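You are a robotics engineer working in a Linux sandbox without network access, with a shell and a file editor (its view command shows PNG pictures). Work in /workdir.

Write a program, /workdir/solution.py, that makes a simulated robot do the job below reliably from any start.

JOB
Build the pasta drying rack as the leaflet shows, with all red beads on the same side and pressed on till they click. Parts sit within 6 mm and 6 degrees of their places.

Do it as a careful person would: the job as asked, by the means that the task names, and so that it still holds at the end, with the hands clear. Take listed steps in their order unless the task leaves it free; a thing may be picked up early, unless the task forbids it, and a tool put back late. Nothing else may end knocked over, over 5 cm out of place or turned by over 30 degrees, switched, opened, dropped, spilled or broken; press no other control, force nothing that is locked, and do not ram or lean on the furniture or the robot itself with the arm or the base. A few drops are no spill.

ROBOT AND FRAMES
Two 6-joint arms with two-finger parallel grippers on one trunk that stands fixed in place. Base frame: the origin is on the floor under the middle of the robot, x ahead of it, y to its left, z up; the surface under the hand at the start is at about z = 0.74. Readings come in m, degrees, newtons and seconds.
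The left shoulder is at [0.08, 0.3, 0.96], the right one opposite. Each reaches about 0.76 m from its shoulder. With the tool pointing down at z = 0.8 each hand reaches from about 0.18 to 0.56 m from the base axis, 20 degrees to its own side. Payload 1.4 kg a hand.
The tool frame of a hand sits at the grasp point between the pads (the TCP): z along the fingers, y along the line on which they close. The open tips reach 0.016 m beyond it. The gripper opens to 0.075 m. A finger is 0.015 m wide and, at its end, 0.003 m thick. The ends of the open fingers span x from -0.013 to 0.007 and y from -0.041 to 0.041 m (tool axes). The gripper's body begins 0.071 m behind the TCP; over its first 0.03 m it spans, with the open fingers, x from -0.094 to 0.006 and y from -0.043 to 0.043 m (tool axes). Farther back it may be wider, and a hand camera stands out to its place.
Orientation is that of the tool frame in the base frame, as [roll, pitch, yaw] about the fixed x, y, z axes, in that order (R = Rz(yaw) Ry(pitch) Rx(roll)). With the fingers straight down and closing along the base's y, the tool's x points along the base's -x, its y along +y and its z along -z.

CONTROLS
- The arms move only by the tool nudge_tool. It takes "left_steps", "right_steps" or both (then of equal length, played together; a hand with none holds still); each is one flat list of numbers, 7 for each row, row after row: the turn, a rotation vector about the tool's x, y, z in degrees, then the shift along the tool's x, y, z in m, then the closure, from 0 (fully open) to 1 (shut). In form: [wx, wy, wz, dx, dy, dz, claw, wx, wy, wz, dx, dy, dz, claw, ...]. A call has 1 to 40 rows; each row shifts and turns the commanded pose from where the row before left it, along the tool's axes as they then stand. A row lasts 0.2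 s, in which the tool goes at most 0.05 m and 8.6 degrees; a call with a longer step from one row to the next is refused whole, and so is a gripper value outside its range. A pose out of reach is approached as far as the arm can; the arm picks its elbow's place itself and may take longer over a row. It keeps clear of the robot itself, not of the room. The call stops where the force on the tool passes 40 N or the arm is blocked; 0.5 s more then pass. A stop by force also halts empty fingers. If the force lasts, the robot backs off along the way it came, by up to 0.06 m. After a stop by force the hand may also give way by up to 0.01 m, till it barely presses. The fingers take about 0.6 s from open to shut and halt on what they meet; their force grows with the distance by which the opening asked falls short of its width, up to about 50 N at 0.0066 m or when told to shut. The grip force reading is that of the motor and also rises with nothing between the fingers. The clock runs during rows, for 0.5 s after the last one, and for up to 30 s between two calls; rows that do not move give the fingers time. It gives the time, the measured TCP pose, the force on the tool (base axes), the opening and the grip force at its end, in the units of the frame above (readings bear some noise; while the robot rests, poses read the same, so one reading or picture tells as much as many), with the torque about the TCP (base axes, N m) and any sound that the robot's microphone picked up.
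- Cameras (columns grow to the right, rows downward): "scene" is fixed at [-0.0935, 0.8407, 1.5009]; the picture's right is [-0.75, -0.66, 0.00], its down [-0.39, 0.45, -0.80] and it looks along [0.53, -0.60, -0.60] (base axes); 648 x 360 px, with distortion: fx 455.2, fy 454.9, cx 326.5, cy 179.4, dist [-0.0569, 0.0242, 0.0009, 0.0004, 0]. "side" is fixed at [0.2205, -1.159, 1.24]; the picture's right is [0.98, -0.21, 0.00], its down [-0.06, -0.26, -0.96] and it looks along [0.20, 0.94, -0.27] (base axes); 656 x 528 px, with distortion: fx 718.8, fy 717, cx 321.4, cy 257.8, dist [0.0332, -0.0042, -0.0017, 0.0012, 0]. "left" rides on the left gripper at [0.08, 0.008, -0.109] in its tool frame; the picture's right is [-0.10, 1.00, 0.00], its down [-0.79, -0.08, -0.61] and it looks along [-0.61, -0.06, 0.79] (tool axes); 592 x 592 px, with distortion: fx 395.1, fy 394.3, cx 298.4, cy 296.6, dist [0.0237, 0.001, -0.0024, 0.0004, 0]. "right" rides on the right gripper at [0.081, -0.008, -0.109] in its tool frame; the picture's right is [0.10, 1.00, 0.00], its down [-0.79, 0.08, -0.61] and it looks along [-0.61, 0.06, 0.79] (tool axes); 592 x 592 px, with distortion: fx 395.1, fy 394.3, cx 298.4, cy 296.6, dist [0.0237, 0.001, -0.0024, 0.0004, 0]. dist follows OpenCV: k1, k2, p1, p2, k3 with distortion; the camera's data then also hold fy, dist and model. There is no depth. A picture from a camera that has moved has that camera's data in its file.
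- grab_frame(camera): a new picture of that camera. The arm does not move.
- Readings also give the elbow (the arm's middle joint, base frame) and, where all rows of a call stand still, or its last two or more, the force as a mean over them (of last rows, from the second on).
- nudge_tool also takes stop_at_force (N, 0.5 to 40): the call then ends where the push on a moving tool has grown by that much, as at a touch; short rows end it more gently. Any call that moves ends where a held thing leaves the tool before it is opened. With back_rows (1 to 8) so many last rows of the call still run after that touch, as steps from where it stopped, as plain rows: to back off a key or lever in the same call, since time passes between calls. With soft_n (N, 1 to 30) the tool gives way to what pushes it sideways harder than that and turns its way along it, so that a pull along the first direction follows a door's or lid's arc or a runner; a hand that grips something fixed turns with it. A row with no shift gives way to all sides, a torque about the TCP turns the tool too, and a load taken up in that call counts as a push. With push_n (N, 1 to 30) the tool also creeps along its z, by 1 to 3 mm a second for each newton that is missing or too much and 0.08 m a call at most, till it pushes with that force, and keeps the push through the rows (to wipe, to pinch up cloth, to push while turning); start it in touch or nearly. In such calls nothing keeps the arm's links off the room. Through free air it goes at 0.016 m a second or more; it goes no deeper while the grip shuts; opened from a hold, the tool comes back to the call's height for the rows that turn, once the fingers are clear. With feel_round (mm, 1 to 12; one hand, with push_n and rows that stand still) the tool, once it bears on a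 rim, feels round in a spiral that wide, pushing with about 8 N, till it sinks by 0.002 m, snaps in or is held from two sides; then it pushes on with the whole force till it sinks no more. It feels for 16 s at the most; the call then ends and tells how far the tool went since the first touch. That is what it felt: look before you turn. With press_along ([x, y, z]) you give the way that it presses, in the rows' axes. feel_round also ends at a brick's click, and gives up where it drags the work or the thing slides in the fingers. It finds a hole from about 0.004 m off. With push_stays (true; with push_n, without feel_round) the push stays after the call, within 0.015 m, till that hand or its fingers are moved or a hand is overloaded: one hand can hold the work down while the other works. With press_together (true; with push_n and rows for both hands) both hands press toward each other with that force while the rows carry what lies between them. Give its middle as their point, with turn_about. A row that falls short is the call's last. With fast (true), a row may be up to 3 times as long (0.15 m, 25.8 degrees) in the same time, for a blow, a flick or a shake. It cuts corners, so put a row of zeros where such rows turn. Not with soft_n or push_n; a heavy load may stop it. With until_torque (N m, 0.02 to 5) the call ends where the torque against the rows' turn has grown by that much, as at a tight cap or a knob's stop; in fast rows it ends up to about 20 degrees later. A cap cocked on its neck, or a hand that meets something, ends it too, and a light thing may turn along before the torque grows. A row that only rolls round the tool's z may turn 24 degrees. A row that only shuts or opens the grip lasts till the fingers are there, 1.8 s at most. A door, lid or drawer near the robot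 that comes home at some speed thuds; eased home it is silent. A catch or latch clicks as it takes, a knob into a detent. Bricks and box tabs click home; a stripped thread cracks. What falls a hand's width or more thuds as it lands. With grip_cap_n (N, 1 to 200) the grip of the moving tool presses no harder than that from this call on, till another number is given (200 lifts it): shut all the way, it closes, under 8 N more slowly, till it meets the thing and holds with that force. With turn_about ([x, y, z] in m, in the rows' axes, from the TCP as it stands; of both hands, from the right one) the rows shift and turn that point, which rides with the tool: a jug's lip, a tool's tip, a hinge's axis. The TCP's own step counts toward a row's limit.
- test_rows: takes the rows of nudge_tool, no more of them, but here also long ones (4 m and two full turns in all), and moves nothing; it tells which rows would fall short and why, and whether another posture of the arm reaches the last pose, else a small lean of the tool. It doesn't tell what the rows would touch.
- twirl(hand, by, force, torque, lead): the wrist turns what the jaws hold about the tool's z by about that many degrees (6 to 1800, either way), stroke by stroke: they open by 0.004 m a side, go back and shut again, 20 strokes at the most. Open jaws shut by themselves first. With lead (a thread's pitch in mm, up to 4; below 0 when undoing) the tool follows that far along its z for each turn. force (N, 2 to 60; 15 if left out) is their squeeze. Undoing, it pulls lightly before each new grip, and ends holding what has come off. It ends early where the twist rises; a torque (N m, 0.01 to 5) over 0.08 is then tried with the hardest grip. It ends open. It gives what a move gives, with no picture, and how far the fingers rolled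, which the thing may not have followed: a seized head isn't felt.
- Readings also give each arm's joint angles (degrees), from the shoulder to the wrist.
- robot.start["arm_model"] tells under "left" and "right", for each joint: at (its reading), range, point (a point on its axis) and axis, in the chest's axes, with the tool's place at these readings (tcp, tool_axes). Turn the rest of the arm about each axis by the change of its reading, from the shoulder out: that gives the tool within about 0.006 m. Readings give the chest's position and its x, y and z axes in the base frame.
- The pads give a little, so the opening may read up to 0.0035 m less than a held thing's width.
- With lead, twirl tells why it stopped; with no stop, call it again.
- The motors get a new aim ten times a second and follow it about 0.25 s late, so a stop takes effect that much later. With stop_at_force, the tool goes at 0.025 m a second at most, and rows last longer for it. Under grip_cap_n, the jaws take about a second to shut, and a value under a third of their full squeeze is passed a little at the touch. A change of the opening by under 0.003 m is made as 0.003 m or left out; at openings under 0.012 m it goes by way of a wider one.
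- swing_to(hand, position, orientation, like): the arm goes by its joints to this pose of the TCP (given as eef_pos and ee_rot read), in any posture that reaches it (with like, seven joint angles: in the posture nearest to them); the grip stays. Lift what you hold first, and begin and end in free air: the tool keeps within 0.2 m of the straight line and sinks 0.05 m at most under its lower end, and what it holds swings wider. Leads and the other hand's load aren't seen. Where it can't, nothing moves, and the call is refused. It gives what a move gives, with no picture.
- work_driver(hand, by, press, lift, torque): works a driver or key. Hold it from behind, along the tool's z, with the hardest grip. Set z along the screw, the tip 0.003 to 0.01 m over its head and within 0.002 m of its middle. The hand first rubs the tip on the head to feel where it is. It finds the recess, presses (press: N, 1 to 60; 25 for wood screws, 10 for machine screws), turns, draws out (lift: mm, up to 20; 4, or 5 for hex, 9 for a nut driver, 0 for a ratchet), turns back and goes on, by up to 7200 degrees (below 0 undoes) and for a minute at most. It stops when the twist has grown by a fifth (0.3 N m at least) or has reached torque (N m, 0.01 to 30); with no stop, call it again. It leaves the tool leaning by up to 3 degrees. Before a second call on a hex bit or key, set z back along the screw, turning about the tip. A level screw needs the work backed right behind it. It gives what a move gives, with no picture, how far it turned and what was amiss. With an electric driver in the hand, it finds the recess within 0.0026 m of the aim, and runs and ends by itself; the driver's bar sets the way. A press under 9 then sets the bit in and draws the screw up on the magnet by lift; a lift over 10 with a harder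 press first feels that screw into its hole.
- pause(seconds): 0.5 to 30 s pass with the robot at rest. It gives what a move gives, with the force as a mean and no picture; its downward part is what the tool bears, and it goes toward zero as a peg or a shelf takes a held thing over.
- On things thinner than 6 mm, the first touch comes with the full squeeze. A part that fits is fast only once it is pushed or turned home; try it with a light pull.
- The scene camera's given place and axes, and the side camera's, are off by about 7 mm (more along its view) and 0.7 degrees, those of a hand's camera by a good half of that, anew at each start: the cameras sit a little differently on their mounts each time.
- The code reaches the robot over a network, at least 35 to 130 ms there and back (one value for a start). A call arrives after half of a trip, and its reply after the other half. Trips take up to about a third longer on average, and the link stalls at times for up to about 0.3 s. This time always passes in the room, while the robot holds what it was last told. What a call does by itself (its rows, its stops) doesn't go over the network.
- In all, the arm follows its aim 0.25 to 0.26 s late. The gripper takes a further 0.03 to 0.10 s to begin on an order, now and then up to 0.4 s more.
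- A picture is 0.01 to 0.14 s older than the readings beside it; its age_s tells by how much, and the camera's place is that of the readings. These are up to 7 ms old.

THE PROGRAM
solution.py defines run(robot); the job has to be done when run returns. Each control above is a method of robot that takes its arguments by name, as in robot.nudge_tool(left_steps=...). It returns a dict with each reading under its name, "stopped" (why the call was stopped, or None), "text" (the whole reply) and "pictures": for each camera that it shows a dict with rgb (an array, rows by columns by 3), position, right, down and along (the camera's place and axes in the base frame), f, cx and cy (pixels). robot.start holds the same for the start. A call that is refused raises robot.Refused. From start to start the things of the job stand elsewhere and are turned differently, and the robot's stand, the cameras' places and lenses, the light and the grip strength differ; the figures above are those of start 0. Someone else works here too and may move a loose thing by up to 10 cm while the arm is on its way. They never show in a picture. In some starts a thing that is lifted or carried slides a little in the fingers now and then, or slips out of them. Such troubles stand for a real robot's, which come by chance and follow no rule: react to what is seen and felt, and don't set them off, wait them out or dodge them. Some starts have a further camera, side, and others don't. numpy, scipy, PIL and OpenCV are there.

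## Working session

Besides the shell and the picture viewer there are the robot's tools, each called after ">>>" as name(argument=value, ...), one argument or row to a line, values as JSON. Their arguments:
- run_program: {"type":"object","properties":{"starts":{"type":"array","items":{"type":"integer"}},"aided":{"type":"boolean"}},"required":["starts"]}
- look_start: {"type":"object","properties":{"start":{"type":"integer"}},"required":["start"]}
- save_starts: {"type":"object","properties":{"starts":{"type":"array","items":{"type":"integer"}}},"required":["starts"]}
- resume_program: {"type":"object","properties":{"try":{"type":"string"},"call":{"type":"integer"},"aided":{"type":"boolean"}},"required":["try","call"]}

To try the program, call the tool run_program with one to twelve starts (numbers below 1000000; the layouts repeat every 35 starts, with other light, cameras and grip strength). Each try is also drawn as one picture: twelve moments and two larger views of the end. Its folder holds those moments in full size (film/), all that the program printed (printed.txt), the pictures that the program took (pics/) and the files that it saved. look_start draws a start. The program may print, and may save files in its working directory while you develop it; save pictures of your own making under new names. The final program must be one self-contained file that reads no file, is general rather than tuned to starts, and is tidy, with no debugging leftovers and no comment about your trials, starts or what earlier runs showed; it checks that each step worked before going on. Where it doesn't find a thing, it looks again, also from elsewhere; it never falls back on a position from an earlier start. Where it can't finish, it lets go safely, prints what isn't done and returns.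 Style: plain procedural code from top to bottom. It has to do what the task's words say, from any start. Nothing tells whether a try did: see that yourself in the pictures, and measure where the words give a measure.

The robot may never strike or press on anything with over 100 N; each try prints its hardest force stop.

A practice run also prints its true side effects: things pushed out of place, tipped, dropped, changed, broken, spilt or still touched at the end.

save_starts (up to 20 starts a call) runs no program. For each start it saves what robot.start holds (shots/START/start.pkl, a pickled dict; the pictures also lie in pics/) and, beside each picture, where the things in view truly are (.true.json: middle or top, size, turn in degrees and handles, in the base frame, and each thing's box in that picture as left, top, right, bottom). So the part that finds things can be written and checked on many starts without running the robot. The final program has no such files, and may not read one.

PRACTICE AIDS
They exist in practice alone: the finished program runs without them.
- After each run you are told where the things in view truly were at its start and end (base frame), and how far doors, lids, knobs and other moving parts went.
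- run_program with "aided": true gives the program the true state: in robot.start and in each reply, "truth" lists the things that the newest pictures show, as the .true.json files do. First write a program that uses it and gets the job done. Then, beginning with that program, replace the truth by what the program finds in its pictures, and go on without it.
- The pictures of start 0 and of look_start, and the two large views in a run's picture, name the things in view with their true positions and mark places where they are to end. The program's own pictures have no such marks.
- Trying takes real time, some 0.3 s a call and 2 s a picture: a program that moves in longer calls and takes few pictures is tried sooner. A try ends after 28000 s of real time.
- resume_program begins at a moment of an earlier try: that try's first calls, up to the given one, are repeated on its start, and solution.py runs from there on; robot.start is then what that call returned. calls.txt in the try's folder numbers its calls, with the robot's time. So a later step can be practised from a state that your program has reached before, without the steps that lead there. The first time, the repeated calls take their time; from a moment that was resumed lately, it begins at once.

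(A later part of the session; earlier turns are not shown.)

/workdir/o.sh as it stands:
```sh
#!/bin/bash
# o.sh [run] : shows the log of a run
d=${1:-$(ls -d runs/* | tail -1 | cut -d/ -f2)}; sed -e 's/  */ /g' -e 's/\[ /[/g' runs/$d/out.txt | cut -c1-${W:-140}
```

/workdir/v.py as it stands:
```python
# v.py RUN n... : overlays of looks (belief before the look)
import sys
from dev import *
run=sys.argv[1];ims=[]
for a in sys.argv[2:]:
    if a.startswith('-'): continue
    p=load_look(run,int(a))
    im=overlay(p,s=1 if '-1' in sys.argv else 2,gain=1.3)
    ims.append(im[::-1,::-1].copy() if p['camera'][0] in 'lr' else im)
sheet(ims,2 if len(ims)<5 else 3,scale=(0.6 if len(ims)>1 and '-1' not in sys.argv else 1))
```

```bash
cd /workdir && ./o.sh 033_start44 | grep -v -E "look|surprise|pushed|CK|choose" | sed -n '/STEP 5/,$p' | cut -c1-60 | head -120 | paste - - 
```

```text
160 STEP 5 fit_rod 0	170 width 0.0107
172 spin -40 100	186 seen [6.9 -0.1 1.5 -0.1 0.1 0.1] aim [2.2 -0.8 1.3 -0.2 
189 at 30 [-3.8 0.4 -1. -0.5 0.2 -0.1]	192 at 100 [-0.8 -0.2 -0.6 -0.3 -0.1 -0.2]
206 width 0.0214	210 TROUBLE the rod 4 is not seen where it should be
210 spin -40 228	228 seen [4.2 -14.2 -6.3 0.2 1. -2.9] aim [2.3 0. 4. -0.4 -0
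238 seen [3.6 0.5 -0.2 0. -0.1 0.1] aim [2.7 -0. 3.4 -0.4 -0	241 seen [3.8 -0.8 -3.5 0.2 0.4 -0.5]
251 seen [3.4 -1.6 -1.7 0.1 0.7 -0.6] aim [2.4 0. 3.6 -0.3 -	261 seen [3.2 0.1 -3.1 -0. 0.6 -0.4] aim [2.4 -0.1 3. -0.3 -
271 seen [3.4 -0.1 -1.5 0. 0.4 -0.5] aim [3. -0.8 3.5 -0.4 -	278 seen [3.2 -2.5 -1.6 -0.1 0.6 -0.4] aim [2.2 -0.9 3.8 -0.
278 TROUBLE the rod 4 does not go in	279 spin -40 228
292 seen [1.2 -0.9 -0.5 0.3 0.3 -0.4] aim [2.6 -0.3 3.8 -0.4	295 seen [1.1 -2.7 -0.9 -0.2 0.6 -0.6]
302 seen [0.7 -0.3 -2. -0.1 0.6 -0.4] aim [2.3 -0.4 3.1 -0.3	309 seen [0.5 -0.7 -0.4 -0.1 0.6 -0.5] aim [2.2 -0.2 2.9 -0.
316 seen [0.8 -1.1 -1.1 -0. 0.3 -0.6] aim [2.3 -0.4 2.5 -0.4	323 seen [0.9 0.9 -0.1 -0.1 0.3 -0.4] aim [2.4 -0.6 3. -0.5 
330 seen [2.9 -0.7 -1.6 0.1 0.2 -0.2] aim [2.6 -0.6 3.3 -0.4	330 TROUBLE the rod 4 does not go in
331 spin -40 228	346 seen [7.9 0.4 -1.1 0.1 0.2 -0.1] aim [1.9 -0.3 3.5 -0.4 
349 at 30 [-5. 0.2 -3.8 0.1 0.6 -0.2]	353 at 188 [-1.6 -1.5 0.1 0.2 -0.5 -0.3]
365 seen [8.7 -0. 0.4 0.1 -0. -0. ] aim [2.9 0.3 2.3 -0.2 -0	368 at 239 [-3.5 -0.5 0.4 -0. -0.3 -0.2]
372 home [-3.6 -0. -0.5 -0. -0. 0. ] 0.3	377 home [-0. 0. -0.4 -0. 0. -0. ] 0.3
377 STEP 6 fit_rod 1	387 width 0.0107
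389 spin -40 100	405 seen [7.2 -0.3 0.5 0.1 -0.1 -0.1] aim [2.2 -1.8 1.9 -0.2
408 at 30 [-0.8 1.2 0.2 -0. -0.2 0.1]	411 at 100 [-0.8 -0.2 -0.4 0.2 -0.2 -0.1]
425 width 0.0214	429 at 188 [-1.8 -0.5 0.7 0.2 -0.6 -0.2]
444 seen [4.5 -0.4 0.5 -0.7 0.2 -0.3] aim [3.1 2.1 2.8 0.2 -	447 seen [10. 1.8 3.2 0.2 -0.7 0.2]
454 seen [9. 0.9 2.1 -0.5 -0.2 0.1] aim [3.5 1.8 2.9 -0. -0.	457 at 241 [-4.3 -0.3 0.2 -0.3 0. -0.1]
462 home [-0.7 0. -0.3 -0.3 0. -0. ] 0.3	462 STEP 7 fit_rod 2
470 width 0.0107	472 spin -40 228
488 seen [8.3 0.4 -0.4 -0.1 0.2 -0.2] aim [1.9 -1.1 0.6 -0.1	491 at 30 [-0.5 0.4 -0.4 -0.1 0.1 -0.1]
497 at 188 [-59. -1.6 -13.8 0.5 7.3 -0.3]	497 TROUBLE the rod 3 is stuck
498 spin -40 100	511 seen [5.2 0.7 -0.9 0.1 0.1 0.1] aim [1.8 -1.8 1.3 -0.2 -
514 at 30 [-3.8 0.7 -2.8 -0. 0.6 0. ]	517 at 100 [-1.4 -0.4 -0.7 0.2 0.1 -0.5]
529 width 0.0214	533 at 188 [-9. 3.9 -13.7 0.2 4.1 -1.8]
533 TROUBLE the rod 3 is stuck	533 spin -60 228
546 seen [8.7 -0.6 -0.4 -0. 0. -0.2] aim [1.6 -2.2 2.2 -0.5 	549 at 30 [-3.2 0. -0.1 0.1 -0.2 -0.3]
553 at 188 [-2.8 0.2 -0.6 0.2 0.1 -0.2]	562 seen [-6.4 -2.1 -10.2 0.2 2.8 -0.4] aim [4.6 -0.7 1.4 -0
569 seen [-3.2 -1.5 -5.2 0.8 1.3 -0.2] aim [5. -0.6 1.2 -0.3	576 seen [-3.9 -3.5 -8.8 0.2 2.5 -0.8] aim [5. -0.3 1.1 -0.3
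583 seen [-2.6 -2.2 0.3 0.4 -0.2 -0.5] aim [4.6 0.1 0.7 -0.3	590 seen [-5.1 -2.6 -4.7 0.6 1.2 -0.6] aim [5. 1.4 1.4 -0.1 
600 seen [-4.8 -1.8 -3.4 0.8 0.8 -0.4] aim [5. 0.4 2.1 -0.4 	600 TROUBLE the rod 3 does not go in
601 spin -40 228	619 seen [9.9 0.3 1.6 -0.3 -0.3 0.1] aim [2.3 -0.7 2.4 -0.4 
622 at 30 [-1.4 -0.6 1.5 0.4 -0.6 -0.3]	625 at 188 [-1.4 1.2 -2.8 0.2 0.6 0. ]
634 seen [5.6 -0.1 2.5 0.8 -0.6 -0.1] aim [2.9 -1.8 2.4 -0.2	647 seen [4.8 1.1 2.5 0.8 -0.7 0.1] aim [3.5 -2.4 2.8 -0.3 -
660 seen [1.9 0.5 2.2 1. -0.5 0. ] aim [3.9 -2.7 5. -0.5 -0.	673 seen [5.4 -1.1 0.9 -1.3 0.3 -0.1] aim [4.3 -2.4 3.3 -0.4
676 at 233 [-7.6 -0.9 0. -0.5 0.5 -0.1]	680 home [-11.2 0.1 -0.2 0.1 0. 0. ] 0.5
686 home [1.6 -0.2 -0.3 0.1 0. 0. ] 0.5	686 STEP 8 fit_rod 3
693 width 0.0107	695 spin -40 228
714 seen [7.9 0.2 0.5 0.2 -0.1 -0.1] aim [2.5 -2.4 1.8 -0.3 	717 at 30 [-1.8 0.6 -0.4 0.2 -0.1 -0. ]
721 at 188 [-56.9 0.4 -14.3 1. 6.7 0. ]	721 TROUBLE the rod 2 is stuck
722 spin -40 228	737 seen [6.3 0.3 0.5 0. 0.1 -0.3] aim [2.3 -1.6 1.3 -0.2 -0
740 at 30 [-4.4 0.7 -0.6 0.1 0.3 -0.7]	743 at 188 [-56.5 1.2 -15.8 1.9 7.4 0.4]
743 TROUBLE the rod 2 is stuck	744 spin -40 228
759 seen [6.7 0.5 0.7 0.1 0.1 -0.4] aim [2.3 -1. 1.7 -0.2 -0	762 at 30 [-1.7 0.4 -0.6 0.1 0.1 -0.5]
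765 at 188 [-56.7 1.9 -14.7 1.4 6.9 0.7]	765 TROUBLE the rod 2 is stuck
766 spin -40 228	781 seen [7.6 0.4 -0.3 0.1 -0.1 0.1] aim [2.6 -1.9 1.1 -0.3 
784 at 30 [-2.4 0.1 -0.8 0.5 -0. -0.4]	787 at 188 [-46.8 0.5 -15.6 1.9 7.2 0.5]
787 TROUBLE the rod 2 is stuck	787 FAILED the rod 2 is stuck ['attempt', 'fit_rod', 'thread
```

```bash
cd /workdir && ./o.sh 033_start10 | sed -n '/^239 seen/,/^262/p' | cut -c1-120; python v.py 033_start10 245 246 250 251
```

```text
239 seen [7.4 -0. 1.1 0.1 -0.1 0. ] aim [1.3 -1.3 2.9 -0.5 -0.2 0.1]
241 look right rod4:0.83/59 d0.1/0.1 foot:0.65/333 d0.3/0.1 upright0:0.60/115 d0.1/0.2
242 look left rod4:0.76/71 d0.1/0.2 foot:0.94/482 d0.7/0.0 upright0:0.96/427 d0.1/0.7
242 at 30 [-4. 0.4 0.6 0.2 -0.1 0. ]
245 look right rod4:0.76/50 d0.1/0.1 foot:0.72/482 d0.3/0.1 upright1:0.89/99 d0.0/0.1
246 look left rod4:0.67/125 d0.0/0.1 foot:0.88/396 d0.9/0.0 upright1:0.89/315 d0.2/0.3
246 at 188 [-0.1 -0.9 -2.3 -0.1 0.4 -0.2]
250 look right rod4:0.83/48 d0.1/0.1 foot:0.56/473 d0.2/0.0 upright1:0.69/117 d0.0/0.0
251 look left rod4:0.59/145 d4.9/4.5 foot:0.80/388 d0.1/0.0 upright1:0.85/311 d0.0/0.0
251 surprise 18.6
253 look right rod4:0.62/45 d0.5/0.4 foot:0.71/495 d0.7/0.0 upright1:0.47/126 d0.1/0.1
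254 look left rod4:0.53/143 d0.2/0.2 foot:0.77/369 d3.6/0.4 upright1:0.78/290 d0.1/0.1
254 surprise 0.8
256 look right rod4:0.70/45 d0.2/0.3 foot:0.53/495 d0.4/0.2 upright1:0.78/125 d0.0/0.1
257 look left rod4:0.62/147 d0.1/0.1 foot:0.67/364 d0.5/0.0 upright1:0.74/288 d0.0/0.2
257 surprise 0.2
259 pushed [-4.6 -5.8 -11.1 -0.4 2. -0.2]
260 look right rod4:0.60/47 d0.3/1.3 foot:0.66/507 d0.9/0.6 upright1:0.78/137 d0.0/0.3
261 look left rod4:0.70/150 d1.8/0.2 foot:0.71/363 d0.2/0.0 upright1:0.71/287 d0.1/0.5
261 seen [-2.8 -4. -2.1 -0.6 0.6 -0.2] aim [5. 3.6 3.2 0.3 -0.5 0.4]
263 look right rod4:0.52/51 d1.7/0.8 foot:0.61/487 d0.4/0.0 upright1:0.76/118 d0.0/0.1
264 look left rod4:0.34/147 d0.1/0.0 foot:0.73/313 d0.2/0.0 upright1:0.73/238 d0.0/0.2
264 surprise 1.7
266 look right rod4:0.52/51 d0.1/0.1 foot:0.59/509 d0.1/0.0 upright1:0.74/134 d0.0/0.1
267 look left rod4:0.79/149 d1.5/0.6 foot:0.76/361 d0.3/0.0 upright1:0.78/288 d0.1/0.1
267 surprise 1.8
269 look right rod4:0.47/54 d0.1/0.0 foot:0.64/498 d0.3/0.2 upright1:0.74/129 d0.0/0.1
270 look left rod4:0.66/148 d0.2/0.6 foot:0.71/288 d0.0/0.0 upright1:0.72/215 d0.1/0.0
270 surprise 3.1
272 pushed [-3.4 -6.1 -8.9 -0.2 1.5 -0.2]
273 look right rod4:0.54/51 d1.2/1.0 foot:0.66/503 d0.5/0.2 upright1:0.67/137 d0.0/0.4
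274 look left rod4:0.53/147 d0.1/0.7 foot:0.72/337 d0.8/0.1 upright1:0.73/261 d0.0/0.3
274 seen [-4.2 -5.5 -2.4 -0.8 0.3 -0.5] aim [5. 5. 3.1 0.8 -0.7 0.5]
276 look right rod4:0.69/46 d3.1/3.8 foot:0.59/514 d0.3/0.2 upright1:0.65/135 d0.0/0.2
277 look left rod4:0.64/153 d2.4/4.1 foot:0.79/344 d0.7/0.0 upright1:0.81/275 d0.1/0.2
277 surprise 14.5
279 look right rod4:0.78/59 d3.2/1.9 foot:0.71/486 d0.4/0.2 upright1:0.79/117 d0.0/0.0
280 look left rod4:0.80/155 d0.3/0.1 foot:0.80/342 d0.1/0.1 upright1:0.82/273 d0.1/0.1
280 surprise 6.8
282 look right rod4:0.79/57 d0.2/0.2 foot:0.64/486 d0.2/0.1 upright1:0.77/117 d0.0/0.1
283 look left rod4:0.78/153 d0.0/0.1 foot:0.85/343 d1.2/0.0 upright1:0.90/275 d0.1/0.2
283 surprise 1.3
285 pushed [7.8 0.5 -0.3 0.5 0.4 -0.1]
286 look right rod4:0.86/58 d0.4/0.2 foot:0.83/491 d2.0/0.0 upright1:0.80/132 d0.1/0.3
287 look left rod4:0.56/157 d3.5/5.3 foot:0.82/311 d1.2/0.0 upright1:0.85/249 d0.1/0.4
287 seen [10.9 -15.3 -12.7 0.7 3.8 -3.5] aim [3.9 3.9 3.2 0.5 -0.5 0.4]
289 look right rod4:0.85/57 d3.3/3.9 foot:0.76/483 d0.4/0.0 upright1:0.79/114 d0.0/0.0
290 look left rod4:0.69/150 d4.3/2.2 foot:0.70/330 d5.1/0.0 upright1:0.77/269 d0.1/0.0
290 surprise 9.8
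292 look right rod4:0.84/59 d4.3/3.1 foot:0.64/461 d1.6/0.1 upright1:0.87/96 d0.1/0.1
293 look left rod4:0.69/141 d0.0/0.2 foot:0.72/343 d0.2/0.0 upright1:0.79/280 d0.0/0.1
293 surprise 10.5
295 look right rod4:0.84/59 d0.3/0.1 foot:0.64/483 d0.7/0.0 upright1:0.86/116 d0.0/0.1
296 look left rod4:0.75/149 d0.0/0.1 foot:0.71/337 d0.2/0.0 upright1:0.79/272 d0.0/0.1
296 surprise 0.1
298 pushed [9.4 0.7 -0.3 0.4 -0.2 0. ]
299 look right rod4:0.84/56 d0.2/0.3 foot:0.81/484 d1.1/0.1 upright1:0.80/135 d0.0/0.4
300 look left rod4:0.65/157 d7.6/4.7 foot:0.74/306 d6.0/0.4 upright1:0.78/243 d0.0/0.2
300 seen [0.1 -13.4 -10.8 0.1 3. -2.8] aim [3.1 4.2 2.1 0.7 -0.4 0.4]
302 look right rod4:0.42/54 d0.2/0.0 foot:0.69/490 d0.6/0.2 upright1:0.67/130 d0.0/0.2
303 look left rod4:0.81/149 d1.9/6.3 foot:0.76/318 d0.0/0.0 upright1:0.78/250 d0.1/0.1
303 surprise 28.6
305 look right rod4:0.61/39 d1.2/0.3 foot:0.64/543 d0.5/0.1 upright1:0.72/158 d0.0/0.1
306 look left rod4:0.25/148 d0.1/0.0 foot:0.67/348 d0.3/0.0 upright1:0.70/285 d0.1/0.1
306 surprise 0.8
308 pushed [-3.2 -10.2 -7.8 -0.3 1.5 -0.6]
309 look right rod4:0.63/41 d0.3/0.5 foot:0.73/536 d0.7/0.2 upright1:0.65/160 d0.1/0.3
310 look left rod4:0.34/147 d0.0/0.0 foot:0.67/321 d0.7/0.0 upright1:0.68/255 d0.1/0.3
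310 seen [-4.3 -9.3 -7.4 -0.2 1.8 -0.7] aim [4.6 5. 0.4 1. -0.3 0.7]
312 look right rod4:0.55/39 d0.3/0.3 foot:0.70/546 d0.7/0.2 upright1:0.59/171 d0.0/0.1
313 look left rod4:0.29/148 d0.0/0.0 foot:0.71/341 d0.2/0.0 upright1:0.73/274 d0.1/0.2
313 surprise 1.4
315 look right rod4:0.52/39 d0.2/0.1 foot:0.74/551 d0.3/0.1 upright1:0.75/178 d0.0/0.1
316 look left rod4:0.35/148 d0.0/0.0 foot:0.70/347 d0.2/0.1 upright1:0.73/281 d0.1/0.1
316 surprise 0.4
318 pushed [-2.9 -10.5 -10. -0.2 1.8 -0.3]
319 look right rod4:0.62/40 d0.0/0.8 foot:0.70/533 d1.0/0.2 upright1:0.65/165 d0.0/0.5
320 look left rod4:0.24/149 d0.1/0.1 foot:0.75/338 d1.4/0.1 upright1:0.77/270 d0.1/0.4
320 seen [-1.7 -9.9 -12.4 -1. 3.2 -0.6] aim [5. 5. -0.7 1. -0.2 0.7]
320 TROUBLE the rod 4 does not go in
320 CK trouble t=705 cpu=120
321 choose 2.05 16
321 spin -50 228
325 look right rod4:0.43/42 d0.0/0.0 foot:0.21/370 d0.0/0.0 upright0:0.12/167 d0.0/0.0
326 look left rod4:0.30/38 d0.0/0.0 foot:0.68/480 d7.8/10.6 upright0:0.74/436 d0.1/0.4
326 TROUBLE the rod 4 is not seen where it should be
326 CK trouble t=728 cpu=125
326 choose 1.76 17
326 spin -50 228
332 look right rod4:0.37/38 d0.0/0.0 foot:0.24/353 d0.0/0.0 upright0:0.15/144 d0.0/0.0
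333 look left rod4:0.24/46 d0.0/0.0 foot:0.67/372 d7.1/7.1 upright0:0.76/314 d0.1/0.9
333 TROUBLE the rod 4 is not seen where it should be
333 CK trouble t=759 cpu=131
333 choose 1.79 18
333 spin -50 228
335 look right rod4:0.36/37 d0.0/0.0 foot:0.29/342 d0.0/0.0 upright0:0.29/138 d0.0/0.0
336 look left rod4:0.15/48 d0.0/0.0 foot:0.57/368 d16.8/9.0 upright0:0.68/298 d0.0/0.2
336 TROUBLE the rod 4 is not seen where it should be
336 CK trouble t=765 cpu=137
336 FAILED the rod 4 is not seen where it should be ['attempt', 'fit_rod', 'thread_rod', 'check', 'watch']
336 CK end t=765 cpu=137
```

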